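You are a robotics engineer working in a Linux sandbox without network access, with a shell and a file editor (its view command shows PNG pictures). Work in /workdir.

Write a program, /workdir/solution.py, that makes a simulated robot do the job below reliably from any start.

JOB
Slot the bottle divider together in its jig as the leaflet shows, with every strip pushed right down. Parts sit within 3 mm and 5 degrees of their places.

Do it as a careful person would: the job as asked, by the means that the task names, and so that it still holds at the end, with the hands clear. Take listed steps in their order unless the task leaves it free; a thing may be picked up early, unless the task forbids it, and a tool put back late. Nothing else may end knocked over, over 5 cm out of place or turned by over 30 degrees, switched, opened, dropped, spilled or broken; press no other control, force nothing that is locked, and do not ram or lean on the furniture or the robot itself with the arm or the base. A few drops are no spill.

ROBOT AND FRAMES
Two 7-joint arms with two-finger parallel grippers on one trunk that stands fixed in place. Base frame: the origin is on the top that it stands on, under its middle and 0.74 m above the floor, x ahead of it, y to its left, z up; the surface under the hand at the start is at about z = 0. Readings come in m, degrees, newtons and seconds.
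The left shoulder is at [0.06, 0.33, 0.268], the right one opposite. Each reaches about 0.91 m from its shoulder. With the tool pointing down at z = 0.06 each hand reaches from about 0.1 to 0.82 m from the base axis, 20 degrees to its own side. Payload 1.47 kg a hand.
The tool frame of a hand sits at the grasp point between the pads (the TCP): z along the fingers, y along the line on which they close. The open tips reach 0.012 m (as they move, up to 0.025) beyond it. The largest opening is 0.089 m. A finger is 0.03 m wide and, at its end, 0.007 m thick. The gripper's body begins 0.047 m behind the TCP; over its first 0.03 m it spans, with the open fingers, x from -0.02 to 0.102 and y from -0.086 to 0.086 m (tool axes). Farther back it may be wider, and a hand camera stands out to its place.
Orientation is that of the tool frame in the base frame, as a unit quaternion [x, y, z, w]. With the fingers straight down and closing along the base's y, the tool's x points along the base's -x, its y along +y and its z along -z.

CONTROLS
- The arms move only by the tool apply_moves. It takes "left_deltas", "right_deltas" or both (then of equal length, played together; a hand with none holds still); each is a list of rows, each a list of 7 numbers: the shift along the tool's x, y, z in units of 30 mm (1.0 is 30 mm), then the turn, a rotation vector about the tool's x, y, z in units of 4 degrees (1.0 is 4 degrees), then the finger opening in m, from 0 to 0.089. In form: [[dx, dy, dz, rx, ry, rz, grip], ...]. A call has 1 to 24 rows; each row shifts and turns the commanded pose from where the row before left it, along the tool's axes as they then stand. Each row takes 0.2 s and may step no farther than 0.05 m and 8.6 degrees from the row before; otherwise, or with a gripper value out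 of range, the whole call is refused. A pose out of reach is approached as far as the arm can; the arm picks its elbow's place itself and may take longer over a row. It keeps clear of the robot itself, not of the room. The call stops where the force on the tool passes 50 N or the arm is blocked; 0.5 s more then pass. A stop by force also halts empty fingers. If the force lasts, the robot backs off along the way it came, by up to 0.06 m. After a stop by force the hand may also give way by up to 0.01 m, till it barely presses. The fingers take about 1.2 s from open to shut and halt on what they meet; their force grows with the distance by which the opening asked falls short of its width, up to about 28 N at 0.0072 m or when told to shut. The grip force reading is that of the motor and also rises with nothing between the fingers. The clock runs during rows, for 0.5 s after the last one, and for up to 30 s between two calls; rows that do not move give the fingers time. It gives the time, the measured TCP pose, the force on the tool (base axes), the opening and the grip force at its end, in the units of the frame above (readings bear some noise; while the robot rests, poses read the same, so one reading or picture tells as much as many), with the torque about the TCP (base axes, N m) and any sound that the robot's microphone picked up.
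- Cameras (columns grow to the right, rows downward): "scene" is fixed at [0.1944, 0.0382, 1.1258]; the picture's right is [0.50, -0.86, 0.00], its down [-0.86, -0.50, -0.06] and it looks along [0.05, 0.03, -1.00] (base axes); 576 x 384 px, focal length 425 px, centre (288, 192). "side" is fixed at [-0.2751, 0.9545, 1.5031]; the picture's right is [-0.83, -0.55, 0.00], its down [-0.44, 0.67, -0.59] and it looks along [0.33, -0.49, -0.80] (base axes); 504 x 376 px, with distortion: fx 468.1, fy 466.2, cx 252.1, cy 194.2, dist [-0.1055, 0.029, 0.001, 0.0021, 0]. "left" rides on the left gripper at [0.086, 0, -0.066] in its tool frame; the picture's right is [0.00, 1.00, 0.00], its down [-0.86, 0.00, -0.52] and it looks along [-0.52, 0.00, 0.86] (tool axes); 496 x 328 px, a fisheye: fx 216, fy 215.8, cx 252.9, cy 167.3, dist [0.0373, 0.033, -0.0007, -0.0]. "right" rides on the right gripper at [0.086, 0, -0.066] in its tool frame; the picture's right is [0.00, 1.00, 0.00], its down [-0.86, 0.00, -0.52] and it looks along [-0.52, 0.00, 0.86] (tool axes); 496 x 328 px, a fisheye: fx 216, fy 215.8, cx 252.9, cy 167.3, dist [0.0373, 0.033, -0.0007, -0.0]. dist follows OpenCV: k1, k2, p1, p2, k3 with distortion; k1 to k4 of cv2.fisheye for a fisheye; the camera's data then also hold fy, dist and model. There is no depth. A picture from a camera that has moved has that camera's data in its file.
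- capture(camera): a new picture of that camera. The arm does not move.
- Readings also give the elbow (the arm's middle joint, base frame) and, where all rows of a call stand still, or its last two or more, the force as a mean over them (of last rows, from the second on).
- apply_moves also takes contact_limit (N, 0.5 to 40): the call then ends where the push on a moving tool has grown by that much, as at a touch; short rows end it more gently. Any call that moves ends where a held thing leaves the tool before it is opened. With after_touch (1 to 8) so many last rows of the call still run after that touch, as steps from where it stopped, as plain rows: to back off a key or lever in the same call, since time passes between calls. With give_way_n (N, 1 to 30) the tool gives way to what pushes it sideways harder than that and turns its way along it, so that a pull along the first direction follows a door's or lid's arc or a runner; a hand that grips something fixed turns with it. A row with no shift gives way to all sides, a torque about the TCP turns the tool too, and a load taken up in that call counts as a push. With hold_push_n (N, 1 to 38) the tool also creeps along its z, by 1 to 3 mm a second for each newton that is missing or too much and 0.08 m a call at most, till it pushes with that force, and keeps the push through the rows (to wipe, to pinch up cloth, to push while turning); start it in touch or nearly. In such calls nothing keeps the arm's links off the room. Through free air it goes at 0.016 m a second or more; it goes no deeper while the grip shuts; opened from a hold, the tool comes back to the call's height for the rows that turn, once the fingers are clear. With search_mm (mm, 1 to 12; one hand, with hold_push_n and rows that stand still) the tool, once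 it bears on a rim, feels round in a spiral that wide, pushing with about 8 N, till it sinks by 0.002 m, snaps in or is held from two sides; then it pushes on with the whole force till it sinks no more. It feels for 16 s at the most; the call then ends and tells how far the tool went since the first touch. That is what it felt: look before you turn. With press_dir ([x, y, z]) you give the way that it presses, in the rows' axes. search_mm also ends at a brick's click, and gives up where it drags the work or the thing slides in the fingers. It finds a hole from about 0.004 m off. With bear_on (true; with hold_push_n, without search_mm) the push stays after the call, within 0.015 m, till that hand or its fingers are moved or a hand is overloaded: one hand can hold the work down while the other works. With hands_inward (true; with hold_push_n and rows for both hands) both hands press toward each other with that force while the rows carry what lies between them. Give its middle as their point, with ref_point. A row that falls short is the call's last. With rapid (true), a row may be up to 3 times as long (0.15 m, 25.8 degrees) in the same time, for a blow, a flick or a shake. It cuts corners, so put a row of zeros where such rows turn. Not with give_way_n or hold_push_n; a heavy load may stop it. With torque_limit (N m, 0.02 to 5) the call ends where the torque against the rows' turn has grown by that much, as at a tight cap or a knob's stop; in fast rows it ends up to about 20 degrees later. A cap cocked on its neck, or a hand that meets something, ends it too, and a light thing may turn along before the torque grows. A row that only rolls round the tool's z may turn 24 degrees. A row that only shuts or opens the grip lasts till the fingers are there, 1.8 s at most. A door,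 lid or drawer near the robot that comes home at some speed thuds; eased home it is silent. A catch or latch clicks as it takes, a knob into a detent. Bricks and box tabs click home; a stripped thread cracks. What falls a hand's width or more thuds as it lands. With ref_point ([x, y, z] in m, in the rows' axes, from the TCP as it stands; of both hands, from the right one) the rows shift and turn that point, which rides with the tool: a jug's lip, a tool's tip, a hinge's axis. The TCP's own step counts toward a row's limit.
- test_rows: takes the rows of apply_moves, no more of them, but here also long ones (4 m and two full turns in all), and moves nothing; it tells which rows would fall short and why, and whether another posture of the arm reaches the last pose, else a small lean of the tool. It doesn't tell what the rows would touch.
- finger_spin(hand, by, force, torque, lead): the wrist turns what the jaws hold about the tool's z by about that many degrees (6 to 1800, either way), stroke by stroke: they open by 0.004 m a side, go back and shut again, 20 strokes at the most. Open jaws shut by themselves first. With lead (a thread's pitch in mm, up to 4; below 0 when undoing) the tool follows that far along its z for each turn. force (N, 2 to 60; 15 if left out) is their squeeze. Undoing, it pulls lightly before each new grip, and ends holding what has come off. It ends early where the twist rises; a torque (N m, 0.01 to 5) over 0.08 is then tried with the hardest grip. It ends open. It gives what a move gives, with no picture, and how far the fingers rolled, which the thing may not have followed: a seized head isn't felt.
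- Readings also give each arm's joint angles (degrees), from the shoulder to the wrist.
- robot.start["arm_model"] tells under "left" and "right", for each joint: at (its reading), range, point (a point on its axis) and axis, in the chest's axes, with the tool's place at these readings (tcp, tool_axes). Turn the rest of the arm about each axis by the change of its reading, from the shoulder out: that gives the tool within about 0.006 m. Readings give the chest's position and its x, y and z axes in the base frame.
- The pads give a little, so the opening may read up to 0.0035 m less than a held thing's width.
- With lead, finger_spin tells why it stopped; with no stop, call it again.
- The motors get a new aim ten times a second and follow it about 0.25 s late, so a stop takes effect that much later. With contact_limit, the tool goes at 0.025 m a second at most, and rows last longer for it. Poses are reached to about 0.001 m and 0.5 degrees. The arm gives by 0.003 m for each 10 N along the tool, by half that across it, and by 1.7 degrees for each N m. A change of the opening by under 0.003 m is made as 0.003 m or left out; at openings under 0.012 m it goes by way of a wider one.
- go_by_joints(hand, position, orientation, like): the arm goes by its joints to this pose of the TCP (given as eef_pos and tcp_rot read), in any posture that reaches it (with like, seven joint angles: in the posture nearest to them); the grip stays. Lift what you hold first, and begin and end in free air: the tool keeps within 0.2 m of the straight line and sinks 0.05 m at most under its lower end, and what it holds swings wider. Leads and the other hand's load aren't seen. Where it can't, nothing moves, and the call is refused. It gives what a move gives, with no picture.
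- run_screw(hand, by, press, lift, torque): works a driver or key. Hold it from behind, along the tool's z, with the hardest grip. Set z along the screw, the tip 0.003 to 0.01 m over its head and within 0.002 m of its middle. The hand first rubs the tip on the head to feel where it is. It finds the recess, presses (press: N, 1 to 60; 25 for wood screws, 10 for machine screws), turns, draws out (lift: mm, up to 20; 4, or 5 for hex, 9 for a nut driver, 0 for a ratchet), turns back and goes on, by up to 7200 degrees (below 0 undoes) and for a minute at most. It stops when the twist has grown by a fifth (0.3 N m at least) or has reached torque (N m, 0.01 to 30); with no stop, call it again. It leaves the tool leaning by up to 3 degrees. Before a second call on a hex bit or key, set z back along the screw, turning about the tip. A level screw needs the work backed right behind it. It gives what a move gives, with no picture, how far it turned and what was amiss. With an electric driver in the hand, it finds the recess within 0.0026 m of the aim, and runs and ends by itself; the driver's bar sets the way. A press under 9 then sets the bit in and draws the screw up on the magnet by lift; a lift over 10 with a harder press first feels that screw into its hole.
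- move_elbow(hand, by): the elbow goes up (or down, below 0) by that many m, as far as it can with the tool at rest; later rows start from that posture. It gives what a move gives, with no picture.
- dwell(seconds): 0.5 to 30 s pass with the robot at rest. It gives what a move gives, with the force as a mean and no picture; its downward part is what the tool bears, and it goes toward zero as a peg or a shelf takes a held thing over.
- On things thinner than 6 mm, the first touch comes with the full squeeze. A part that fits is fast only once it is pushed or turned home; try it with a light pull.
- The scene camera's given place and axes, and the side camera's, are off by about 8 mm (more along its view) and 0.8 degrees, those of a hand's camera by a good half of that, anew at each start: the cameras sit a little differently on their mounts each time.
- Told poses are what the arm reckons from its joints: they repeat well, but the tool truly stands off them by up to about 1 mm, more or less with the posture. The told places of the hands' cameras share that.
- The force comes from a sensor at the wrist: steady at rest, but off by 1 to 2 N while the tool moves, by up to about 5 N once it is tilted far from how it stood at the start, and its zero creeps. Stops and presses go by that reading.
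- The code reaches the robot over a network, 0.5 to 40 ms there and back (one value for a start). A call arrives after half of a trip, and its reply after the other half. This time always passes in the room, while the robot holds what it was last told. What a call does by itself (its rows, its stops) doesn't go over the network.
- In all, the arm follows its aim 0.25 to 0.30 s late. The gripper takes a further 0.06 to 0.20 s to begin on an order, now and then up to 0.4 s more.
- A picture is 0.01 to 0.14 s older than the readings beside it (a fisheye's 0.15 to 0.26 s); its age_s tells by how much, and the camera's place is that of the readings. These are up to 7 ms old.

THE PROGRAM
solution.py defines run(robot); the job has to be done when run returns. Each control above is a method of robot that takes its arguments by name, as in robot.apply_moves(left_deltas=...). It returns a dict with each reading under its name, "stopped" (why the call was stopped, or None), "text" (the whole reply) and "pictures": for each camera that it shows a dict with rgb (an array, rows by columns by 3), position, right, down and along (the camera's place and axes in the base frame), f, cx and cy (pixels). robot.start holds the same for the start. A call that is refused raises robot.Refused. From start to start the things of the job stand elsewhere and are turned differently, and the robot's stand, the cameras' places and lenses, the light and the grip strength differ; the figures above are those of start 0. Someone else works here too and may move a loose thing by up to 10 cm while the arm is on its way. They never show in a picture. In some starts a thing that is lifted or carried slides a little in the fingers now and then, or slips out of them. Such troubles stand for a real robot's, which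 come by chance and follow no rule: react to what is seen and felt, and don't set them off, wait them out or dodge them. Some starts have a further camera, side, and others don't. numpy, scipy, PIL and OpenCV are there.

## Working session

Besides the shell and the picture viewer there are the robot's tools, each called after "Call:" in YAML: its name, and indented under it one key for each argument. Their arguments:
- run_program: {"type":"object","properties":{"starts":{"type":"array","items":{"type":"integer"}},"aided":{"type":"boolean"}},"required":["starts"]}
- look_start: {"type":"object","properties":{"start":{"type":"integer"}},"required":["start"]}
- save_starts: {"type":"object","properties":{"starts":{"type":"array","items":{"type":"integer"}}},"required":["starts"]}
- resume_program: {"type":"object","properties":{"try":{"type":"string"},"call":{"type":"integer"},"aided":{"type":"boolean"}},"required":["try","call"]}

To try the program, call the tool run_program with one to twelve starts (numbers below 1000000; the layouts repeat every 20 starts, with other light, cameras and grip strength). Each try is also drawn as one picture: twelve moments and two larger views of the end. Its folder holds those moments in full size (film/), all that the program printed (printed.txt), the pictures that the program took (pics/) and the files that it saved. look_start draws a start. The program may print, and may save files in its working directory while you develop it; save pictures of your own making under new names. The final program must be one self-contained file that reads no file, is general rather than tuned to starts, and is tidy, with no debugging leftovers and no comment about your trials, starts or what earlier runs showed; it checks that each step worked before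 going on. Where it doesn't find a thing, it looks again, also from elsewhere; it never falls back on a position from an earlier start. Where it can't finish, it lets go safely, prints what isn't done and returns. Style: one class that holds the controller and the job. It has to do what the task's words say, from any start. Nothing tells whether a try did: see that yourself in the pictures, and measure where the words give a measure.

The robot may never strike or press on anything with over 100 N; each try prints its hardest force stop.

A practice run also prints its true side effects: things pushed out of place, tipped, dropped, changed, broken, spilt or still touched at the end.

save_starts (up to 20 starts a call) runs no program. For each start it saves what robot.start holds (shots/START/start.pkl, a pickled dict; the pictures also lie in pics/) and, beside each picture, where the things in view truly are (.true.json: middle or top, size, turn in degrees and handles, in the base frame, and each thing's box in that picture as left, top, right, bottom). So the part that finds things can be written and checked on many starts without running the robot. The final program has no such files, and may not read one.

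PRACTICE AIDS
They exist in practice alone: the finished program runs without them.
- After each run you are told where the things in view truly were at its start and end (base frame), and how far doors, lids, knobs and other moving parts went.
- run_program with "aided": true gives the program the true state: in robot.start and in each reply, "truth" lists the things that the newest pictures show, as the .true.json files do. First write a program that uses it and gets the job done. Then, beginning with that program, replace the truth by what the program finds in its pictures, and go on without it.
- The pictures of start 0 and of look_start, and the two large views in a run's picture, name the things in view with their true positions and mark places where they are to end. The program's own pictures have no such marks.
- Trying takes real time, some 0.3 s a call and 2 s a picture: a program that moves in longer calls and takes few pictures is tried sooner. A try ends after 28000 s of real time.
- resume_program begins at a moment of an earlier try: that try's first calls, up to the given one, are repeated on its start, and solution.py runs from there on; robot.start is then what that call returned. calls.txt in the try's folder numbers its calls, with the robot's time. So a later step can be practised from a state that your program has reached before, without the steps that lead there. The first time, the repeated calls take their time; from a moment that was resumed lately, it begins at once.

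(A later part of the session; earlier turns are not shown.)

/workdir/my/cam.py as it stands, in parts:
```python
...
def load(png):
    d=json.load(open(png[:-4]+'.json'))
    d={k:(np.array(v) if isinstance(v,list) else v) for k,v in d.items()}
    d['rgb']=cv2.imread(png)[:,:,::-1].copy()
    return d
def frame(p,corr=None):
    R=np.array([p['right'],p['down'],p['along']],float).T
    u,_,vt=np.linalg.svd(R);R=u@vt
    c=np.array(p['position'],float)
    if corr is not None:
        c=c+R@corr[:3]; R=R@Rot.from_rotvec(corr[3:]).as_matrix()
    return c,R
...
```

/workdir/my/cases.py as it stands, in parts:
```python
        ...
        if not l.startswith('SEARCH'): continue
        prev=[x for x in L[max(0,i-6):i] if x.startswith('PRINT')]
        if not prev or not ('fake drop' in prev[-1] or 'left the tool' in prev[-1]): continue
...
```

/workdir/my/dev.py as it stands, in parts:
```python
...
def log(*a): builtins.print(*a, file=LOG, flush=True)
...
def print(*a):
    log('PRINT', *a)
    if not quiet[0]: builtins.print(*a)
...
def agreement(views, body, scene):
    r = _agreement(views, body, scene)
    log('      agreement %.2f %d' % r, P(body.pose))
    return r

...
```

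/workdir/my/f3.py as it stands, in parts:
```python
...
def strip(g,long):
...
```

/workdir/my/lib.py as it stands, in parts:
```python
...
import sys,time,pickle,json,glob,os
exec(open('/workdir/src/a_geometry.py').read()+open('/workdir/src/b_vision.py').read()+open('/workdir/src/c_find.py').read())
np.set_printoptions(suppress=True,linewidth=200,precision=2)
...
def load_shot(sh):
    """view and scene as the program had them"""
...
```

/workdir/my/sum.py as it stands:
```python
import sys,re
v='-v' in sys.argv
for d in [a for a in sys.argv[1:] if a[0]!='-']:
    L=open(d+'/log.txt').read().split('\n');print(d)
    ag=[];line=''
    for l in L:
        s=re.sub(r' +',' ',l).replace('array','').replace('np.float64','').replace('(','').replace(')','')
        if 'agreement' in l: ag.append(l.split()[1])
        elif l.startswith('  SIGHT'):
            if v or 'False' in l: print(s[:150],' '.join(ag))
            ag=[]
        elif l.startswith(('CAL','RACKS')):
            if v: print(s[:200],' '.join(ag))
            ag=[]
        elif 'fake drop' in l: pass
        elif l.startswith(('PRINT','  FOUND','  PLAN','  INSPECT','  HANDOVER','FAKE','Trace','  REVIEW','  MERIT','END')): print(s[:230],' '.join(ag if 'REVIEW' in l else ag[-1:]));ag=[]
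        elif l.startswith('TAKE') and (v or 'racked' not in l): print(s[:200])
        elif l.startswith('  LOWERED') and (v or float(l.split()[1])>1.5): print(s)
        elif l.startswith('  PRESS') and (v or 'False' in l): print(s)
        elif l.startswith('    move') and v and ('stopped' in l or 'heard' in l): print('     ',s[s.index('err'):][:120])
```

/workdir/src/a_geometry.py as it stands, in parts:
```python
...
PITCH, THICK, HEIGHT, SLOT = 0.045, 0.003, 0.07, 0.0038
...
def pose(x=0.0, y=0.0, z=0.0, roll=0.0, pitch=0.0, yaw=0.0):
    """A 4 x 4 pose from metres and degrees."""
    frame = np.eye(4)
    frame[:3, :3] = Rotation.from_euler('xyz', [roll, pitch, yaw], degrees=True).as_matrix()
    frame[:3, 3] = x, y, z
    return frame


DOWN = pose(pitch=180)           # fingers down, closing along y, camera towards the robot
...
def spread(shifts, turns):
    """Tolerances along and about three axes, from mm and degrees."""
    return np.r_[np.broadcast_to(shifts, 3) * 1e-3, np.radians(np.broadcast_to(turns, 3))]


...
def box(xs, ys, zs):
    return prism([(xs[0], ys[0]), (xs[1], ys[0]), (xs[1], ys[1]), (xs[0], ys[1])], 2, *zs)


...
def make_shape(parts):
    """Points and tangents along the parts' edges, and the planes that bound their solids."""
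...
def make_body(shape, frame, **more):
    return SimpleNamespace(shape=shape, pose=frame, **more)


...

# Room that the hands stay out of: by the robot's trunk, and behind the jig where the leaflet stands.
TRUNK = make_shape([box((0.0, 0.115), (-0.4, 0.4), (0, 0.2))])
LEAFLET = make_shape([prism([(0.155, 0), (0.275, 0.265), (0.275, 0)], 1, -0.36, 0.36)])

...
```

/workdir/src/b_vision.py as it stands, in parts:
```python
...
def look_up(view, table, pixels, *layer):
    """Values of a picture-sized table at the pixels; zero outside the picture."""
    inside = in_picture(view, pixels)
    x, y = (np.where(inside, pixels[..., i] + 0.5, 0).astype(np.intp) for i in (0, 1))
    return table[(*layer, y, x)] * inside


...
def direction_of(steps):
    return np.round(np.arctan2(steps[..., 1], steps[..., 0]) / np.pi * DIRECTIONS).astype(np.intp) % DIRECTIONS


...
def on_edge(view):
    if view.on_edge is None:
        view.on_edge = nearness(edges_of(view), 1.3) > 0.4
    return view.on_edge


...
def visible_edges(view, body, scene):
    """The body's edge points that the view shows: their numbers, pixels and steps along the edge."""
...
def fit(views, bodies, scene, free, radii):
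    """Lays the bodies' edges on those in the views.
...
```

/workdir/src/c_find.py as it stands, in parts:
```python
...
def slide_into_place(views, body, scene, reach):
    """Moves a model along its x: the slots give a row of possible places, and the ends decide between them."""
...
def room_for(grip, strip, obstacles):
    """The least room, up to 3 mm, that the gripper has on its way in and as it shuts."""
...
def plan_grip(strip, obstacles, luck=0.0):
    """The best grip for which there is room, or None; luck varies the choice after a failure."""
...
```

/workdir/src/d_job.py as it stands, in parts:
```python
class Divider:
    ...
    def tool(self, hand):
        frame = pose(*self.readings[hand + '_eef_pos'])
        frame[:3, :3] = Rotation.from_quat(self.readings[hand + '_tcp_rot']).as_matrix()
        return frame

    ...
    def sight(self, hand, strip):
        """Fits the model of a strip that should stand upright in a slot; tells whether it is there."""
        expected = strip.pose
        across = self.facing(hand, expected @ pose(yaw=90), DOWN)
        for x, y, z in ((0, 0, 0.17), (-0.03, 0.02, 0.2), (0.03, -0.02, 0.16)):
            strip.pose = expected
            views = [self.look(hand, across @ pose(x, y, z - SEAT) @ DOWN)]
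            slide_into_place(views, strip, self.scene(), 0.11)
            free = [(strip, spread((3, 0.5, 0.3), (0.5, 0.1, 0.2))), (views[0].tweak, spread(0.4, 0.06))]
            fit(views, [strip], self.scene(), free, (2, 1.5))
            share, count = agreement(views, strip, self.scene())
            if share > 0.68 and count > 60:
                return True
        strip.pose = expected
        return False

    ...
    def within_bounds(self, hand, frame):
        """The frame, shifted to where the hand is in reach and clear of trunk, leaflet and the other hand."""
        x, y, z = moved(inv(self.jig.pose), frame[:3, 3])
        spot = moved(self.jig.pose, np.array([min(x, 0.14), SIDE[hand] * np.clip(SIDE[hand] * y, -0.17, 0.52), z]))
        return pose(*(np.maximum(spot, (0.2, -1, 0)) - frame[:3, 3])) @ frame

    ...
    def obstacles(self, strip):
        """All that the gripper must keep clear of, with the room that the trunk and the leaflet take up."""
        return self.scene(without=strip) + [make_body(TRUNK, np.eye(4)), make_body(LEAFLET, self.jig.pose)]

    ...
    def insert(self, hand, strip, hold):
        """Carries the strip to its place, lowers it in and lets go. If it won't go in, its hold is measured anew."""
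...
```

View /workdir/runs/017_start40/film.png

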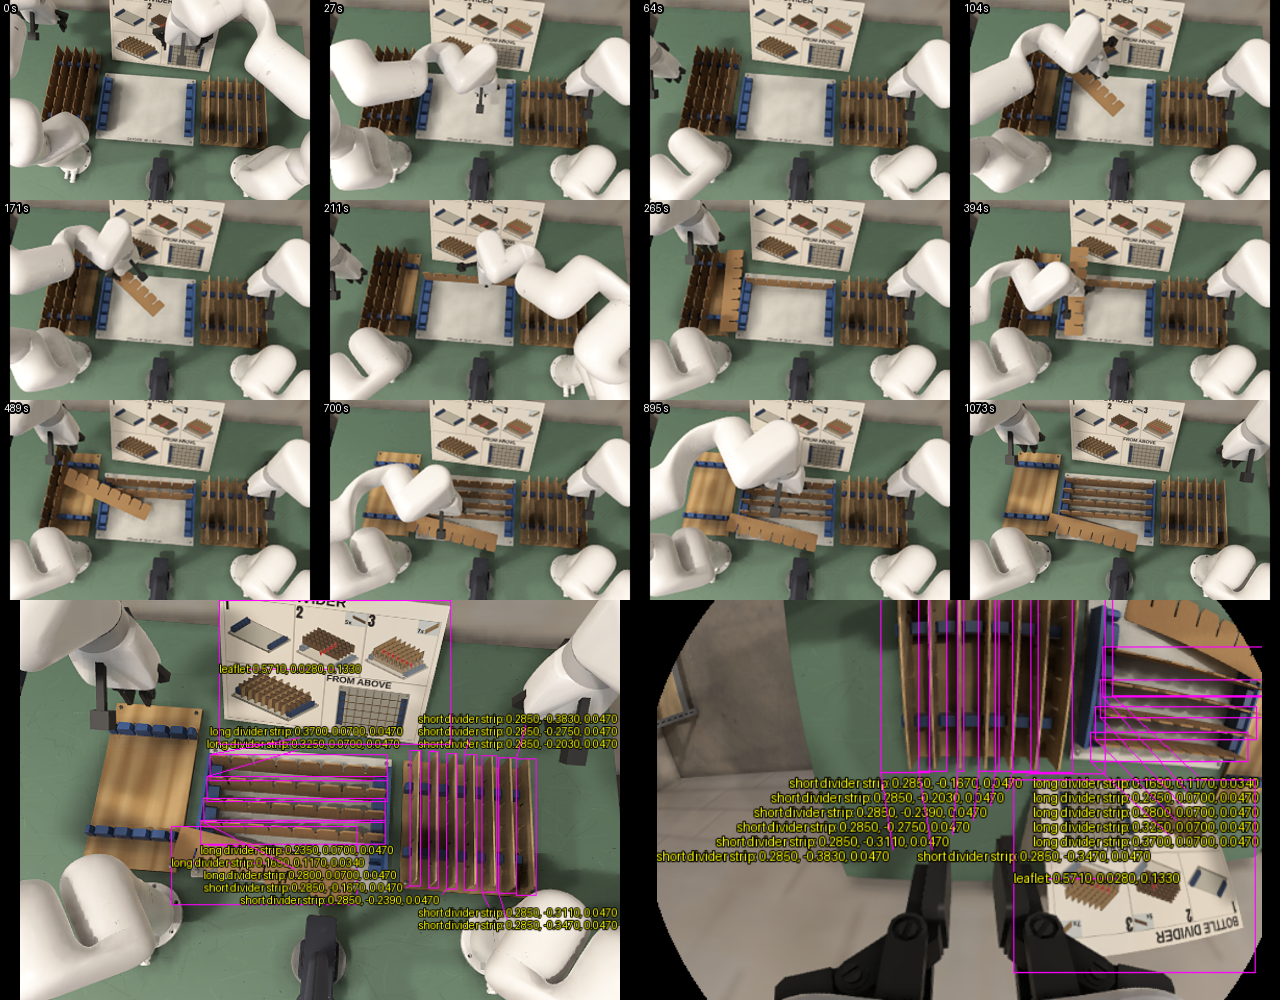

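```bash
cd /workdir && python3 - <<'E'
import cv2,glob
fs=['start0/pics/000_side.png','start0/pics/000_scene.png']
ims=[cv2.resize(cv2.imread(f),None,fx=1.6,fy=1.6,interpolation=cv2.INTER_CUBIC) for f in fs]
h=min(i.shape[0] for i in ims)
import numpy as np
cv2.imwrite('my/v.png',np.hstack([i[:h] for i in ims]))
E
for r in 42 44 45; do python3 my/sum.py runs/017_start$r | grep -v MERIT | cut -c1-170; done
```

```text
runs/017_start42
FAKE DROP long 3 12 call 61 
 FOUND [ 388.75 104.07 67.06 -60.17 -1.95 -141.47] truth [388., 104., 67.], 39.0, 60 81 0.92
TAKE left long 1 loose [ 388.75 104.07 67.06 -60.17 -1.95 -141.47] truth [388., 104., 67.], 39.0, 60
 PLAN [386.48, 71.95, 88.37, 27.17, 1.95, 38.53], 'in strip', [ -22.5 , 6.04, 30.8 , -147. , 0. , -180. ], 0.03, 0.003, 2.65 1.7 
 INSPECT [-22.72 0. 35.35 180. 0.15 180. ] -> [-22.22 0. 33.73 180. 0.37 180. ] pose [350.26 -79.06 192.02 0. -0.26 0.11] truth [350., -79., 192.], 0.0, 0 0.92
 LOWERED 11.9
 REVIEW ssrrrrrrrrrr 0.81 0.85
FAKE DROP long 8 12 call 139 
 FOUND [ 337.79 26.56 58.68 -57.71 9.23 -101.89] truth [337., 26., 58.], 78.0, 58 95 0.93
TAKE left long 2 loose [ 337.79 26.56 58.68 -57.71 9.23 -101.89] truth [337., 26., 58.], 78.0, 58
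 PLAN [378.02, 129.2 , 90.97, 35.71, -9.23, 78.11], 'in strip', [ 112.5 , 2.47, 23.11, -158. , 0. , -180. ], 0.03, 0.003, 3.39 9.4 
 INSPECT [111.38 0. 26.3 180. -0.05 180. ] -> [113.42 0. 16.77 180. -3.2 180. ] pose [347.55 -79.15 199.27 0.23 2.98 -0.33] truth [348., -79., 199.], 0.0, 3 0.89
 REVIEW sssrrrrrrrrr 0.79 0.83 0.84
FAKE DROP long 4 12 call 217 
 FOUND [ 355.01 126.8 68.27 -51.5 -2.74 -148.22] truth [354., 126., 68.], 32.0, 51 97 0.87
TAKE left long 3 loose [ 355.01 126.8 68.27 -51.5 -2.74 -148.22] truth [354., 126., 68.], 32.0, 51
 PLAN [386.79, 120.27, 90.2 , 29.5 , 2.74, 31.78], 'in strip', [ 22.5 , 4.15, 31.78, -158. , 0. , -180. ], 0.03, 0.003, 2.28 2.6 
 INSPECT [ 23.12 0. 34.08 180. 0.13 180. ] -> [ 23.43 0. 37.02 180. 1.25 180. ] pose [350.25 -78.94 187.13 -0. -1.37 0.34] truth [350., -79., 188.], 0.0, 1 0.91
 REVIEW ssssrrrrrrrr 0.78 0.81 0.75 0.82
 SIGHT long racked False [375.62 309.9 47. -0. 0. 0. ] truth [375., 309., 47.], 0.0, 0 0.49 0.54 0.64 0.53 0.45 0.64 0.49 0.54 0.65 0.52 0.42 0.65 0.49 0.55 0.63 0.52 0.4
 FOUND [375.76 310.38 46.28 1.1 0.22 -0.16] truth [375., 309., 47.], 0.0, 0 30 0.78
 SIGHT long racked False [375.76 309.9 47. -0. 0. 0. ] truth [375., 309., 47.], 0.0, 0 0.52 0.59 0.68 0.56 0.48 0.67 0.50 0.55 0.65 0.54 0.43 0.68 0.50 0.54 0.61 0.51 0.4
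TAKE left long 4 loose [375.76 309.9 47. -0. 0. 0. ] truth [375., 309., 47.], 0.0, 0
 PLAN [375.76, 309.9 , 70.59, -0. , 0. , 0. ], 'in strip', [ 0. , -0. , 23.59, 180. , 0. , 180. ], 0.02, 0.003, 0.0 0.1 
 INSPECT [ -0.16 0. 23.6 180. -0. 180. ] -> [ 0.65 0. 23.94 180. 0.03 180. ] pose [349.65 -79.6 189.36 -0. -0.03 0.23] truth [350., -79., 190.], 0.0, 0 0.95
FAKE DROP short 0 9 call 387 
 FOUND [ 336.26 -408.38 62.91 36.54 -0.07 -0.07] truth [ 336., -409., 63.], 0.0, 36 69 0.94
TAKE right short 7 loose [ 336.26 -408.38 62.91 36.54 -0.07 -0.07] truth [ 336., -409., 63.], 0.0, 36
 PLAN [ 336.26, -406.33, 65.07, -43.46, -0.07, -0.07], 'in strip', [ -0. , 2.93, 0.52, -100. , 0. , 180. ], 0.0799, 0.0689, 3.89 20.6 
 HANDOVER right [ -0.06 0. -2.43 -99.88 -0.02 179.84] 
 INSPECT [ 67.27 0. 23.7 180. 0.19 180. ] -> [ 67.01 0. 24.01 180. -0.15 180. ] pose [350.5 -79.08 189.75 -0.34 0.38 -0.23] truth [350., -79., 190.], 180.0, 0 0.93
 REVIEW ssssssssrrrr 0.82 0.83 0.83 0.79 0.89 0.84 0.83 0.87
FAKE DROP short 8 9 call 496 
 FOUND [ 330.89 -137.03 81.62 0.01 0.12 0.3 ] truth [ 331., -137., 82.], 0.0, 0 24 0.88
TAKE right short 9 loose [ 330.89 -137.03 81.62 0.01 0.12 0.3 ] truth [ 331., -137., 82.], 0.0, 0
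 PLAN [ 308.44, -137.15, 105.25, 0.01, 0.12, 0.3 ], 'in strip', [-22.5 , 0. , 23.59, 180. , 0. , 180. ], 0.02, 0.003, 0.34 0.1 
 INSPECT [-22.38 0. 23.89 180. 0.11 180. ] -> [-23.01 0. 24.9 180. 0.54 180. ] pose [350.11 -79.06 189.4 0.12 -0.31 0.23] truth [350., -79., 190.], 0.0, 0 0.83
 REVIEW ssssssssssrr 0.80 0.79 0.79 0.75 0.80 0.83 0.77 0.75 0.77 0.75
FAKE DROP short 8 9 call 558 
 FOUND [ 330.22 -185.06 82.05 0.03 -0.08 -179.82] truth [ 330., -186., 82.], 0.0, 0 25 0.90
TAKE right short 10 loose [ 330.22 -185.06 82.05 0.03 -0.08 -179.82] truth [ 330., -186., 82.], 0.0, 0
 PLAN [ 307.76, -185.12, 105.66, -0.03, 0.08, 0.18], 'in strip', [ -22.5 , 0. , 23.59, -180. , 0. , -180. ], 0.02, 0.003, 0.34 0.1 
 INSPECT [-22.57 0. 23.61 180. 0.03 180. ] -> [-23.29 0. 24.82 180. 0.33 180. ] pose [351.04 -80.45 189.13 -0.11 -0.21 0. ] truth [351., -80., 190.], 0.0, 0 0.82
 REVIEW sssssssssssr 0.80 0.72 0.78 0.75 0.80 0.86 0.81 0.83 0.79 0.75 0.84
 REVIEW ssssssssssss 0.79 0.76 0.77 0.76 0.81 0.84 0.81 0.82 0.77 0.72 0.82 0.89
PRINT The divider is together, with every strip right down. 
runs/017_start44
PRINT Setback with a long strip: stopped in row 3 left hand: the held thing left the tool. 
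 FOUND [374.43 212.08 46.94 -0.15 0.05 179.83] truth [374., 211., 47.], 0.0, 0 24 0.86
FAKE DROP long 1 12 call 69 
 FOUND [ 388.9 144.26 50. -100.69 2.57 -166.46] truth [389., 144., 49.], 14.0, 100 34 0.97
TAKE left long 0 loose [ 388.9 144.26 50. -100.69 2.57 -166.46] truth [389., 144., 49.], 14.0, 100
 PLAN [367.05, 137.34, 57.52, 10.69, -2.57, 13.54], 'in strip', [-22.5 , 8.69, -0. , -90. , 0. , 180. ], 0.081, 0.07, 3.06 0.2 
 HANDOVER left [ -22.42 0. 2.84 -89.98 -0.08 -179.81] 
 INSPECT [ 68.81 0. 22.48 180. -0.34 180. ] -> [ 68.11 0. 22.83 180. -0.29 180. ] pose [351.67 -28.05 189.85 0.11 -0.39 -0. ] truth [352., -28., 190.], 0.0, 0 0.94
 LOWERED 7.6
 REVIEW srrrrrrrrrrr 0.87
FAKE DROP long 4 12 call 144 
 FOUND [ 364.24 118.65 61.98 -66.65 11.85 -132.84] truth [365., 118., 61.], 47.0, 67 94 0.95
TAKE left long 1 loose [ 364.24 118.65 61.98 -66.65 11.85 -132.84] truth [365., 118., 61.], 47.0, 67
 PLAN [322.58, 43.97, 56.22, 44.65, -11.85, 47.16], 'in strip', [ -82.5 , 2.47, 23.11, -158. , 0. , -180. ], 0.03, 0.003, 3.24 8.1 
 INSPECT [-82.67 0. 25.62 180. -0.02 180. ] -> [-82.85 0. 21.59 180. -0.46 180. ] pose [350.95 -29.47 194.41 -0. 0.46 -0.11] truth [351., -30., 194.], 0.0, 0 0.90
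 REVIEW ssrrrrrrrrrr 0.89 0.86
FAKE DROP long 9 12 call 221 
 FOUND [329.94 46.66 37.49 90.53 -7.77 86.56] truth [330., 46., 37.], 87.0, 90 81 0.96
TAKE left long 2 loose [329.94 46.66 37.49 90.53 -7.77 86.56] truth [330., 46., 37.], 87.0, 90
 PLAN [337.98, 179. , 64.36, 0.53, -7.77, 86.56], 'in strip', [135. , 8.69, -0. , -90. , 0. , 180. ], 0.081, 0.07, 4.53 6.4 
 HANDOVER left [135.09 0. 3. -90.19 -0.16 179.98] 
 INSPECT [ 21.92 0. 23.34 180. 0.09 180. ] -> [ 23.11 0. 23.64 180. -0.09 180. ] pose [348.38 -29.11 190.07 0.23 -0.14 -0. ] truth [348., -29., 190.], 0.0, 0 0.95
 LOWERED 11.4
 REVIEW sssrrrrrrrrr 0.89 0.85 0.86
FAKE DROP long 9 12 call 309 
 FOUND [ 258.14 53.34 37.95 88.49 7.64 -102.81] truth [258., 52., 37.], 77.0, 88 73 0.95
TAKE left long 3 loose [ 258.14 53.34 37.95 88.49 7.64 -102.81] truth [258., 52., 37.], 77.0, 88
 PLAN [257.62, 53.06, 40.87, -8.49, -7.64, 77.19], 'in strip', [ 0. , -2.93, 0.52, 100. , 0. , -180. ], 0.0799, 0.0689, 3.31 0.5 
 HANDOVER left [ -0.82 0. 0.48 99.68 0.19 179.83] 
PRINT Setback with a long strip: stopped in row 4 left hand: the held thing left the tool. 
 FOUND [260.69 24.91 35.83 90.71 -7.08 81.9 ] truth [261., 24., 35.], 82.0, 91 82 0.97
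TAKE left long 3 loose [260.69 24.91 35.83 90.71 -7.08 81.9 ] truth [261., 24., 35.], 82.0, 91
 PLAN [258.92, 23.93, 45.6 , -9.29, -7.08, 81.9 ], 'in strip', [ 0. , 9.82, -1.73, -80. , 0. , 180. ], 0.0799, 0.0689, 3.86 0.5 
 HANDOVER left [ -0.5 0. 4.31 -79.92 0.14 179.97] 
 INSPECT [ 68.28 0. 22.51 180. -0.16 180. ] -> [ 68.86 0. 22.15 180. -0.18 180. ] pose [349.34 -27.86 190.25 0.11 0.18 0. ] truth [349., -28., 190.], 0.0, 0 0.93
 LOWERED 8.2
 REVIEW ssssrrrrrrrr 0.86 0.84 0.86 0.83
PRINT Setback with a long strip: stopped in row 3 left hand: the held thing left the tool. 
 FOUND [375.2 359.88 46.96 0.35 0.03 -0.16] truth [375., 359., 47.], 0.0, 0 28 0.86
 REVIEW sssssrrrrrrr 0.88 0.84 0.85 0.80 0.89
 LOWERED 2.7
 LOWERED 2.4
FAKE DROP short 2 9 call 544 
 FOUND [ 333.45 -225.69 32.33 -25.84 0.01 0.09] truth [ 333., -227., 32.], 0.0, 25 63 0.91
TAKE right short 7 loose [ 333.45 -225.69 32.33 -25.84 0.01 0.09] truth [ 333., -227., 32.], 0.0, 25
 PLAN [ 355.94, -215.87, 76.82, -3.84, 0.01, 0.09], 'in strip', [ 22.5 , -10.59, 44.31, 158. , 0. , 180. ], 0.02, 0.003, 3.59 10.3 
 INSPECT [ 23.36 0. 49.15 180. -0.23 180. ] -> [ 21.95 0. 46.62 180. -0.23 180. ] pose [352.34 -30.16 193.15 0. -0.11 -0.11] truth [351., -30., 193.], 0.0, 0 0.93
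 REVIEW ssssssssrrrr 0.88 0.84 0.83 0.77 0.85 0.81 0.88 0.84
 LOWERED 2.7
 REVIEW ssssssssssss 0.78 0.79 0.78 0.77 0.81 0.79 0.89 0.79 0.77 0.74 0.81 0.87
PRINT The divider is together, with every strip right down. 
runs/017_start45
FAKE DROP long 8 12 call 61 
 FOUND [373.12 11.33 34.12 -89.45 6.88 -91.67] truth [374., 12., 34.], 88.0, 90 27 0.97
TAKE left long 1 loose [373.12 11.33 34.12 -89.45 6.88 -91.67] truth [374., 12., 34.], 88.0, 90
 PLAN [377.47, 165.75, 68.57, -0.55, -6.88, 88.33], 'in strip', [157.5 , 15.69, 0. , -90. , 0. , 180. ], 0.081, 0.07, 6.33 11.7 
 HANDOVER left [157.89 0. 16.16 -90.23 -0.34 179.66] 
 INSPECT [ 21.29 0. 23.18 180. 0.23 180. ] -> [ 21.61 0. 21.56 180. 0.59 180. ] pose [347.76 -29.9 192.67 0.11 -0.24 0.11] truth [348., -30., 191.], 0.0, 0 0.93
 LOWERED 1.9
 REVIEW ssrrrrrrrrrr 0.92 0.84
 LOWERED 4.1
FAKE DROP short 3 10 call 223 
 FOUND [ 329.94 -164.13 73.37 -32.86 0.04 0.22] truth [ 330., -164., 73.], 0.0, 32 81 0.89
TAKE right short 6 loose [ 329.94 -164.13 73.37 -32.86 0.04 0.22] truth [ 330., -164., 73.], 0.0, 32
 PLAN [ 307.41, -151.42, 93.2 , -32.86, 0.04, 0.22], 'in strip', [ -22.5 , 0. , 23.59, -180. , 0. , -180. ], 0.02, 0.003, 0.77 0.1 
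 INSPECT [-22.67 0. 23.48 180. 0.17 180. ] -> [-22.97 0. 22.55 180. 0.05 180. ] pose [349.28 -30.05 191.66 -0.11 0.18 -0. ] truth [350., -30., 191.], 0.0, 0 0.93
 REVIEW sssssssrrrrr 0.90 0.82 0.81 0.73 0.82 0.77 0.89
FAKE DROP short 4 9 call 298 
 FOUND [ 330.08 -158.26 82.73 47.01 0.06 -178.94] truth [ 330., -158., 83.], 1.0, 46 90 0.91
TAKE right short 7 loose [ 330.08 -158.26 82.73 47.01 0.06 -178.94] truth [ 330., -158., 83.], 1.0, 46
 PLAN [ 307.24, -141.43, 98.79, -47.01, -0.06, 1.06], 'in strip', [ -22.5 , -0. , 23.59, -180. , 0. , -180. ], 0.02, 0.003, 1.24 0.1 
 INSPECT [-22.24 0. 23.89 180. -0.02 180. ] -> [-22.37 0. 22.18 180. -0.15 180. ] pose [349.77 -30.79 192.82 -0.11 0.15 -0.11] truth [350., -31., 192.], 0.0, 0 0.94
 REVIEW ssssssssrrrr 0.89 0.77 0.78 0.72 0.82 0.77 0.92 0.84
FAKE DROP short 0 9 call 373 
 FOUND [ 345.69 -313.75 43.73 -90.35 0.04 -0.04] truth [ 346., -313., 44.], 0.0, 90 67 0.95
TAKE right short 8 loose [ 345.69 -313.75 43.73 -90.35 0.04 -0.04] truth [ 346., -313., 44.], 0.0, 90
 PLAN [ 345.69, -313.7 , 52.41, -0.35, 0.04, -0.04], 'in strip', [ 0. , -8.69, 0. , 90. , 0. , -180. ], 0.081, 0.07, 2.51 0.1 
 HANDOVER right [ 0.01 0. 3.97 89.87 -0.04 -179.96] 
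 INSPECT [ 67.94 0. 23.4 180. -0.13 180. ] -> [ 67.66 0. 24.34 180. -0.34 180. ] pose [350.49 -29.45 189.03 0.11 0.22 0. ] truth [351., -29., 190.], 0.0, 0 0.92
 REVIEW sssssssssrrr 0.85 0.77 0.81 0.73 0.82 0.79 0.89 0.83 0.72
FAKE DROP short 8 9 call 459 
 FOUND [329.36 -85.68 81.36 -0.34 0.2 0.91] truth [330., -85., 82.], 1.0, 0 30 0.90
TAKE right short 9 loose [329.36 -85.68 81.36 -0.34 0.2 0.91] truth [330., -85., 82.], 1.0, 0
 PLAN [306.94, -85.89, 105.03, -0.34, 0.2 , 0.91], 'in strip', [-22.5 , -0. , 23.59, 180. , 0. , 180. ], 0.02, 0.003, 0.34 0.2 
 INSPECT [-22.56 0. 23.95 180. 0.03 180. ] -> [-22.39 0. 23.05 180. 0.04 180. ] pose [348.8 -30.46 191.46 -0.23 0.19 0.34] truth [349., -31., 191.], 0.0, 0 0.91
 REVIEW ssssssssssrr 0.79 0.77 0.73 0.72 0.71 0.75 0.82 0.81 0.64 0.79
FAKE DROP short 4 9 call 520 
 FOUND [ 330.67 -239.15 50.64 -72.86 -0.13 -0.02] truth [ 331., -238., 50.], 0.0, 73 69 0.93
TAKE right short 10 loose [ 330.67 -239.15 50.64 -72.86 -0.13 -0.02] truth [ 331., -238., 50.], 0.0, 73
 PLAN [ 308.15, -241.7 , 58.89, 17.14, -0.13, -0.02], 'in strip', [ -22.5 , -8.69, 0. , 90. , 0. , -180. ], 0.081, 0.07, 3.12 0.3 
 HANDOVER right [ -22.05 0. 4.44 89.89 -0.08 -179.87] 
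 INSPECT [ 66.52 0. 23.05 180. 0.08 180. ] -> [ 65.8 0. 24.32 180. 0.22 180. ] pose [349.61 -30.48 189.24 -0.12 0.01 -0.23] truth [350., -30., 190.], 0.0, 0 0.93
 REVIEW sssssssssssr 0.81 0.75 0.79 0.75 0.80 0.76 0.88 0.79 0.69 0.77 0.83
FAKE DROP short 7 8 call 606 
 FOUND [ 329.62 -165.52 47.17 -0.38 0.18 0.1 ] truth [ 330., -165., 47.], 0.0, 0 30 0.81
 REVIEW ssssssssssss 0.81 0.77 0.73 0.72 0.76 0.78 0.83 0.84 0.65 0.77 0.77 0.87
PRINT The divider is together, with every strip right down. 
```

View /workdir/my/v.png

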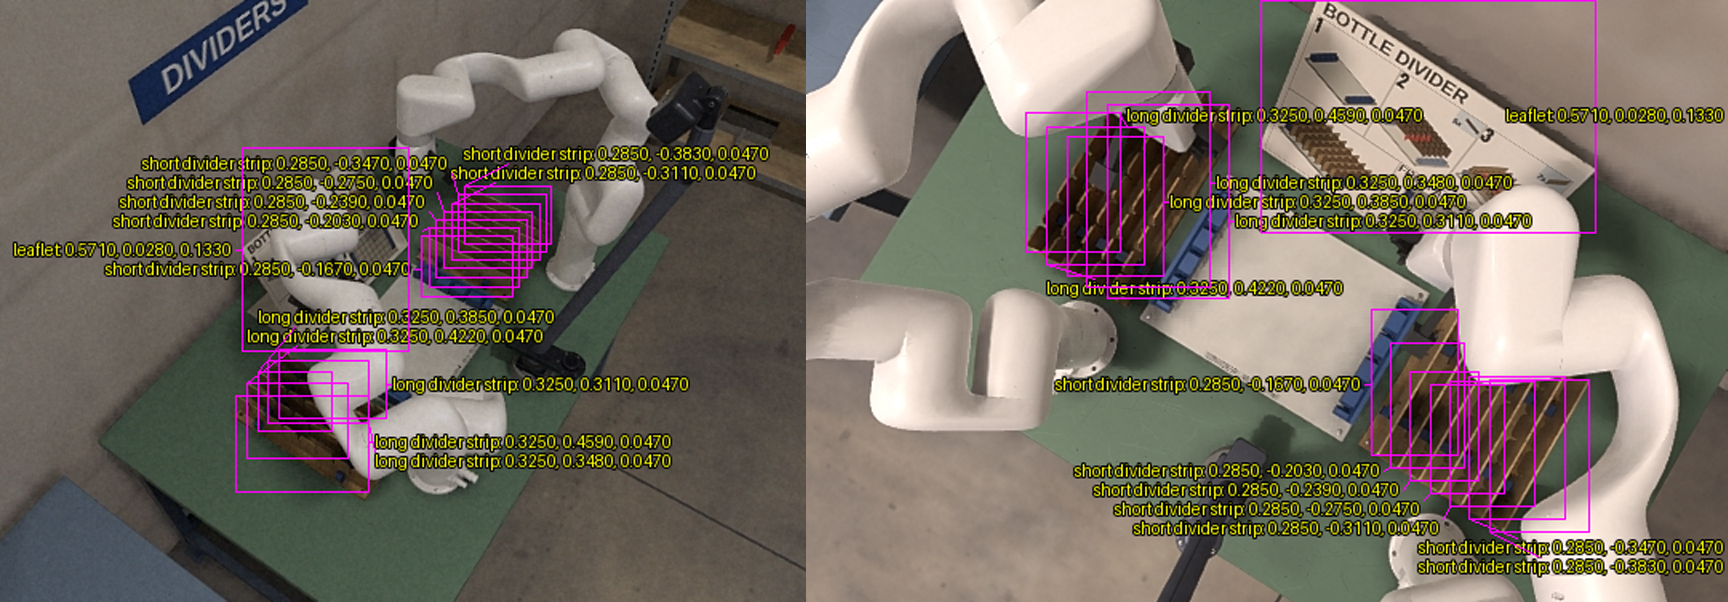

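```bash
cd /workdir && python3 - <<'E'
import pickle,glob,numpy as np
for s in (0,3,7,12,18):
    d=pickle.load(open(f'shots/{s}/start.pkl','rb'))
    m=d['arm_model']
    j=m['left']
    if s==0: print(type(j), j.keys() if hasattr(j,'keys') else j[0]); print(d.keys())
    jj=j['joints'] if hasattr(j,'keys') and 'joints' in j else j
    print(s,jj[0],m['right']['joints'][0]['point'],d['chest position'])
E
grep -n "SIGHT long racked False" -B 30 runs/017_start42/log.txt | grep -E "shot|SIGHT" | head; python3 - <<'E'
import glob,re,numpy as np,collections
D=collections.defaultdict(list)
for f in sorted(glob.glob('/workdir/runs/01[2-7]*/log.txt')):
    L=open(f).read().split('\n')
    for i,l in enumerate(L):
        if l.startswith('  SIGHT') and 'agreement' in L[i-1]:
            p=l.split(); a=L[i-1].split()
            D[(p[1],p[2],p[3])].append((float(a[1]),int(a[2]),f.split('/')[3]))
for k,v in D.items():
    v.sort(); print(k,len(v),'median',v[len(v)//2][0],v[:6])
E
```

```text
<class 'dict'> dict_keys(['at', 'range', 'point', 'axis', 'slides', 'tcp', 'tool_axes'])
dict_keys(['stopped', 'text', 'time', 'left_eef_pos', 'left_tcp_rot', 'left_contact_force', 'left_torque', 'left_opening', 'left_grip_force', 'left_joint angles', 'left_elbow', 'right_eef_pos', 'right_tcp_rot', 'right_contact_force', 'right_torque', 'right_opening', 'right_grip_force', 'right_joint angles', 'right_elbow', 'chest position', 'chest axes', 'pictures', 'arm_model'])
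448-    shot 68 left
456-    shot 69 left
464-    shot 70 left
471:  SIGHT long racked False [375.62 309.9   47.    -0.     0.     0.  ] truth (array([375., 309.,  47.]), 0.0, 0)
494-    shot 77 left
502-    shot 78 left
510-    shot 79 left
517:  SIGHT long racked False [375.76 309.9   47.    -0.     0.     0.  ] truth (array([375., 309.,  47.]), 0.0, 0)
('long', 'racked', 'True') 110 median 0.8 [(0.7, 431, '014_start42'), (0.7, 436, '012_start6'), (0.72, 431, '017_start42'), (0.72, 436, '012_start6'), (0.73, 431, '013_start10'), (0.74, 430, '013_start9')]
('long', 'seated', 'True') 102 median 0.9 [(0.79, 429, '012_start6'), (0.8, 425, '013_start10'), (0.8, 426, '014_start42'), (0.81, 425, '013_start24'), (0.81, 425, '014_start46'), (0.81, 425, '017_start42')]
('short', 'racked', 'True') 113 median 0.89 [(0.76, 316, '014_start47'), (0.76, 321, '014_start41'), (0.77, 315, '014_start47'), (0.77, 321, '014_start41'), (0.81, 320, '012_start6'), (0.81, 321, '014_start41')]
('short', 'seated', 'True') 104 median 0.82 [(0.7, 225, '017_start42'), (0.71, 223, '014_start41'), (0.73, 229, '014_start41'), (0.73, 237, '014_start47'), (0.74, 235, '017_start45'), (0.77, 234, '012_start6')]
('long', 'racked', 'False') 2 median 0.61 [(0.61, 417, '017_start42'), (0.61, 417, '017_start42')]Traceback (most recent call last):
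  File "<stdin>", line 8, in <module>
KeyError: 0
```

```bash
cd /workdir && python3 - <<'E'
import pickle,glob,numpy as np
for s in (0,3,7,12,18):
    d=pickle.load(open(f'shots/{s}/start.pkl','rb'))
    m=d['arm_model']
    print(s,m['left']['point'][:2],m['right']['point'][:2],d['chest position'],d['chest axes'][0])
E
cat > my/t10.py <<'E'
import sys;sys.path.insert(0,'/workdir/my')
from lib import *
S=pickle.load(open(sys.argv[1]+'/shots.pkl','rb'))
ims=[]
for a in sys.argv[2:]:
    k,j=map(int,a.split(':'))
    v,scene,strips=load_shot(S[k]); b=strips[j]
    _,px,st=visible_edges(v,b,scene)
    hit=look_up(v,on_edge(v),px,direction_of(st))
    im=cv2.resize(v.image[:,:,::-1].astype(np.uint8),None,fx=2,fy=2,interpolation=cv2.INTER_CUBIC)
    im2=im.copy()
    for p,h in zip(px,hit): cv2.circle(im2,tuple(np.round(((p+.5)*2-.5)*16).astype(int)),14,(0,255,0) if h else (0,0,255),-1,cv2.LINE_AA,4)
    ims.append(np.hstack([im,im2])); print(hit.mean(),len(hit))
cv2.imwrite('/workdir/my/v.png',np.vstack(ims))
E
python3 my/t10.py runs/017_start42 68:4
```

```text
0 [[0.06, 0.33, 0.0], [0.06, 0.33, 0.0]] [[0.06, -0.33, 0.0], [0.06, -0.33, 0.0]] [0.0001, 0.0, 0.268] [1.0, 0.0004, 0.0]
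3 [[0.06, 0.33, 0.0], [0.06, 0.33, 0.0]] [[0.06, -0.33, 0.0], [0.06, -0.33, 0.0]] [-0.0001, 0.0003, 0.2681] [1.0, 0.0004, 0.0]
7 [[0.06, 0.33, 0.0], [0.06, 0.33, 0.0]] [[0.06, -0.33, 0.0], [0.06, -0.33, 0.0]] [0.0, -0.0001, 0.268] [1.0, 0.0004, 0.0]
12 [[0.06, 0.33, 0.0], [0.06, 0.33, 0.0]] [[0.06, -0.33, 0.0], [0.06, -0.33, 0.0]] [0.0, 0.0002, 0.2681] [1.0, 0.0, 0.0]
18 [[0.06, 0.33, 0.0], [0.06, 0.33, 0.0]] [[0.06, -0.33, 0.0], [0.06, -0.33, 0.0]] [-0.0001, 0.0002, 0.268] [1.0, 0.0, 0.0]
0.6380510440835266 431
```

View /workdir/my/v.png

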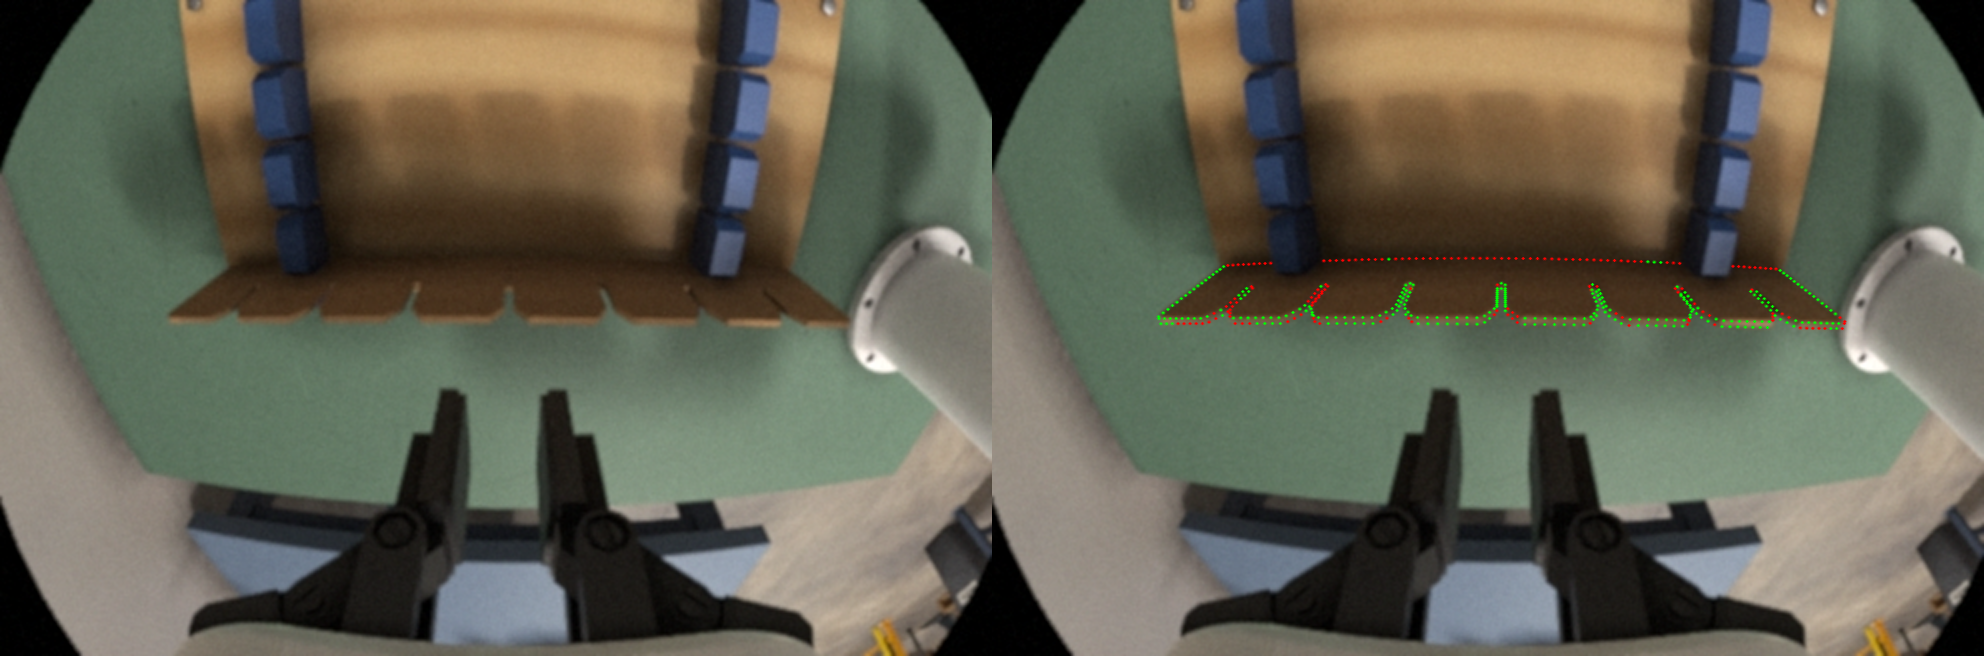

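```bash
cd /workdir && export OMP_NUM_THREADS=1 && cat > my/t11.py <<'E'
import sys;sys.path.insert(0,'/workdir/my')
from lib import *
import re,collections
D=collections.defaultdict(list)
def test(v,b,scene):
    v.tweak.pose=np.eye(4)
    slide_into_place([v],b,scene,0.11)
    fit([v],[b],scene,[(b, spread((3, 0.5, 0.3), (0.5, 0.1, 0.2))), (v.tweak, spread(0.4, 0.06))],(2,1.5))
    a=agreement([v],b,scene)
    idx,px,st=visible_edges(v,b,scene)
    hit=look_up(v,on_edge(v),px,direction_of(st))
    up=b.shape.points[idx,2]>-HEIGHT/2+0.002
    return round(a[0],2),round(hit[up].mean(),2),a[1]
for d in sys.argv[1:]:
    S=pickle.load(open(d+'/shots.pkl','rb'));L=open(d+'/log.txt').read().split('\n')
    last=None
    for l in L:
        if l.startswith('    shot'): last=int(l.split()[1])
        if l.startswith('  SIGHT'):
            p=l.split(); xyz=np.array([float(x) for x in re.findall(r'-?\d+\.?\d*(?:e-?\d+)?',l)][:3])/1e3
            v,scene,strips=load_shot(S[last])
            b=min([s for s in strips if s.state!='lost'],key=lambda s:norm(s.pose[:3,3]-xyz))
            e=b.pose.copy()
            D[p[1],p[2],'true'].append(test(v,b,scene))
            # an empty neighbouring slot, with the real strip left in the scene
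            step={'racked':0.037 if p[1]=='long' else 0.036,'seated':PITCH}[p[2]]
            for sgn in (-1,1):
                f=e@pose(0,sgn*step)
                if all(norm(s.pose[:3,3]-f[:3,3])>0.02 for s in strips):
                    g=make_body(b.shape,f,kind=b.kind)
                    D[p[1],p[2],'empty'].append(test(v,g,scene+[g]))
            g=make_body(b.shape,pose(z=-0.012)@e,kind=b.kind)
            D[p[1],p[2],'12 high'].append(test(v,g,[s for s in scene if s is not b]+[g]))
for k,v in sorted(D.items()):
    v=np.array(v); print(k,len(v),'all',np.percentile(v[:,0],[0,5,50,95,100]),'upper',np.percentile(v[:,1],[0,5,50,95,100]))
E
time python3 my/t11.py runs/017_start42 runs/014_start41 runs/012_start6 runs/013_start10 runs/017_start45
```

```text
('long', 'racked', '12 high') 26 all [0.3  0.31 0.36 0.43 0.45] upper [0.3  0.31 0.36 0.43 0.45]
('long', 'racked', 'empty') 32 all [0.01 0.02 0.04 0.12 0.17] upper [0.01 0.01 0.05 0.15 0.21]
('long', 'racked', 'true') 26 all [0.61 0.63 0.78 0.88 0.89] upper [0.71 0.75 0.88 0.94 0.95]
('long', 'seated', '12 high') 25 all [0.3  0.31 0.35 0.39 0.39] upper [0.3  0.31 0.35 0.39 0.39]
('long', 'seated', 'empty') 30 all [0.04 0.04 0.08 0.32 0.32] upper [0.05 0.05 0.1  0.23 0.25]
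('long', 'seated', 'true') 25 all [0.79 0.8  0.89 0.94 0.95] upper [0.75 0.76 0.88 0.93 0.94]
('short', 'racked', '12 high') 33 all [0.26 0.31 0.39 0.61 0.64] upper [0.26 0.31 0.39 0.61 0.64]
('short', 'racked', 'empty') 37 all [0.01 0.03 0.08 0.23 0.36] upper [0.01 0.04 0.09 0.23 0.32]
('short', 'racked', 'true') 33 all [0.76 0.79 0.87 0.92 0.95] upper [0.83 0.84 0.91 0.94 0.95]
('short', 'seated', '12 high') 30 all [0.18 0.22 0.28 0.79 0.98] upper [0.18 0.22 0.28 0.79 0.98]
('short', 'seated', 'empty') 29 all [0.   0.01 0.13 0.25 0.27] upper [0.01 0.02 0.13 0.22 0.26]
('short', 'seated', 'true') 30 all [0.7  0.72 0.8  0.88 0.96] upper [0.79 0.8  0.88 0.92 0.95]
real	1m0.753s
user	1m0.994s
sys	0m1.554s
```

```bash
cd /workdir && python3 - <<'E'
import glob
for f in sorted(glob.glob('/workdir/runs/01[1-7]*/log.txt')):
    L=open(f).read().split('\n'); out=[]
    for l in L:
        if 'agreement' in l: out.append(l.split()[1])
        if l.startswith('RACKS'): break
    print(f.split('/')[3],out[0],out[1:][-8:] if len(out)>9 else out[1:], len(out))
E
```

```text
011_start20 0.83 ['0.75', '0.77', '0.50', '0.50', '0.46', '0.44', '0.72', '0.74'] 9
011_start21 0.84 ['0.75', '0.77', '0.51', '0.51', '0.41', '0.38', '0.87', '0.87'] 9
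011_start22 0.86 ['0.76', '0.79', '0.50', '0.49', '0.47', '0.45', '0.84', '0.86'] 9
011_start23 0.86 ['0.78', '0.81', '0.55', '0.54', '0.39', '0.39', '0.83', '0.84'] 9
011_start24 0.85 ['0.67', '0.76', '0.58', '0.55', '0.43', '0.45', '0.82', '0.86'] 9
011_start25 0.85 ['0.78', '0.79', '0.43', '0.48', '0.48', '0.48', '0.78', '0.83'] 9
011_start26 0.84 ['0.79', '0.45', '0.46', '0.43', '0.42', '0.43', '0.78', '0.82'] 10
011_start27 0.85 ['0.77', '0.80', '0.53', '0.52', '0.43', '0.43', '0.79', '0.84'] 9
011_start28 0.85 ['0.78', '0.79', '0.47', '0.45', '0.39', '0.41', '0.79', '0.84'] 9
011_start29 0.87 ['0.78', '0.79', '0.46', '0.48', '0.42', '0.43', '0.85', '0.84'] 9
011_start30 0.83 ['0.78', '0.33', '0.34', '0.35', '0.46', '0.46', '0.74', '0.80'] 10
011_start31 0.86 ['0.78', '0.45', '0.42', '0.46', '0.41', '0.42', '0.78', '0.83'] 10
012_start1 0.88 ['0.50', '0.85', '0.46', '0.51', '0.47', '0.45', '0.86', '0.88'] 10
012_start2 0.87 ['0.80', '0.82', '0.43', '0.44', '0.40', '0.41', '0.82', '0.86'] 9
012_start6 0.81 ['0.66', '0.69', '0.44', '0.43', '0.35', '0.36', '0.75', '0.80'] 9
012_start8 0.84 ['0.77', '0.79', '0.43', '0.47', '0.39', '0.39', '0.78', '0.81'] 9
013_start10 0.83 ['0.70', '0.73', '0.57', '0.55', '0.41', '0.40', '0.79', '0.84'] 9
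013_start22 0.86 ['0.76', '0.78', '0.50', '0.49', '0.44', '0.44', '0.82', '0.85'] 9
013_start24 0.85 ['0.65', '0.75', '0.54', '0.56', '0.43', '0.46', '0.83', '0.86'] 9
013_start28 0.85 ['0.80', '0.46', '0.44', '0.48', '0.40', '0.41', '0.80', '0.84'] 10
013_start29 0.86 ['0.76', '0.78', '0.45', '0.48', '0.41', '0.41', '0.82', '0.82'] 9
013_start9 0.85 ['0.78', '0.80', '0.45', '0.48', '0.42', '0.40', '0.83', '0.83'] 9Traceback (most recent call last):
  File "<stdin>", line 7, in <module>
IndexError: list index out of range
```

```bash
cd /workdir && export OMP_NUM_THREADS=1 && python3 - <<'E'
import re
p='src/a_geometry.py';s=open(p).read()
s=s.replace("""# Room that the hands stay out of: by the robot's trunk, and behind the jig where the leaflet stands.
TRUNK = make_shape([box((0.0, 0.115), (-0.4, 0.4), (0, 0.2))])
""","""# Room that the hands stay out of: by the robot's stand, and behind the jig where the leaflet stands.
STAND = make_shape([box((-0.04, 0.02), (-0.4, 0.4), (0, 0.2)),
                    *(box((0.02, 0.125), (y - 0.068, y + 0.068), (0, 0.2)) for y in (-0.33, 0.33))])
""")
open(p,'w').write(s)
p='src/d_job.py';s=open(p).read()
s=s.replace("make_body(TRUNK, np.eye(4))","make_body(STAND, np.eye(4))").replace("the room that the trunk and the leaflet","the room that the stand and the leaflet").replace("clear of trunk, leaflet","clear of stand, leaflet")
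s=s.replace("share > 0.68 and count > 60","share > 0.56 and count > 60")
open(p,'w').write(s)
E
cat my/t8.py; sed -i 's/TRUNK/STAND/' my/t8.py; python3 my/cases.py runs/017_start40 runs/017_start42 runs/017_start44 runs/017_start45 | wc -l; ls my/cases | grep 017_start40
```

```text
exec(open('my/lib.py').read())
def P(frame): return np.round(np.r_[frame[:3,3]*1e3,Rotation.from_matrix(frame[:3,:3]).as_euler('xyz',degrees=True)]).astype(int)
for f in sys.argv[1:]:
    D=pickle.load(open(f,'rb'))
    if 'pose' not in D: continue
    _,scene,strips=load_shot(D['shots'][0]);strip=[s for s in strips if s.state=='lost'][0];strip.pose=D['pose']
    if abs(tilt_of(strip.pose))<8: continue
    scene=[b for b in scene if not (getattr(b,'kind',None) is SHORT and b.state=='seated')]
    obs=scene+[make_body(TRUNK,np.eye(4)),make_body(LEAFLET,scene[0].pose)]
    t=time.time();g=plan_grip(strip,obs)
    print(os.path.basename(f)[:-4],strip.kind.name,P(inv(scene[0].pose)@strip.pose),'->',g and (P(inv(strip.pose)@g.tool).tolist(),round(float(g.opening),3),round(float(g.width),3),round(float(g.cost),2),'room %.1f'%(room_for(g,strip,obs)*1e3)),round(time.time()-t,1),flush=True)
0
```

```bash
cd /workdir && export OMP_NUM_THREADS=1 && cat > my/t12.py <<'E'
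exec(open('my/lib.py').read())
def P(frame): return np.round(np.r_[frame[:3,3]*1e3,Rotation.from_matrix(frame[:3,:3]).as_euler('xyz',degrees=True)]).astype(int)
S=pickle.load(open(sys.argv[1]+'/shots.pkl','rb'))
_,scene,strips=load_shot(S[int(sys.argv[2])]);strip=[s for s in strips if s.state=='lost'][0]
a=[float(x) for x in sys.argv[3:9]]
strip.pose=pose(a[0]/1e3,a[1]/1e3,a[2]/1e3,*a[3:])
obs=scene+[make_body(STAND,np.eye(4)),make_body(LEAFLET,scene[0].pose)]
t=time.time();g=plan_grip(strip,obs)
print(g and (P(g.tool@DOWN),P(inv(strip.pose)@g.tool).tolist(),round(float(g.opening),3),round(float(g.width),3),round(float(g.cost),2),'room %.1f'%(room_for(g,strip,obs)*1e3)),round(time.time()-t,1),flush=True)
E
python3 my/t12.py runs/017_start40 -1 168.4 116.44 34.37 -89.17 -6.9 81.75; sed -i "s/for x in L\[max(0,i-6):i\]/for x in L[max(0,i-25):i]/" my/cases.py; python3 my/cases.py runs/017_start4* | wc -l
```

```text
(array([167, 115,  44,  -9,  -7,  82]), [0, -10, 2, 100, 0, 180], 0.08, 0.069, 3.82, 'room 3.0') 1.0
26
```

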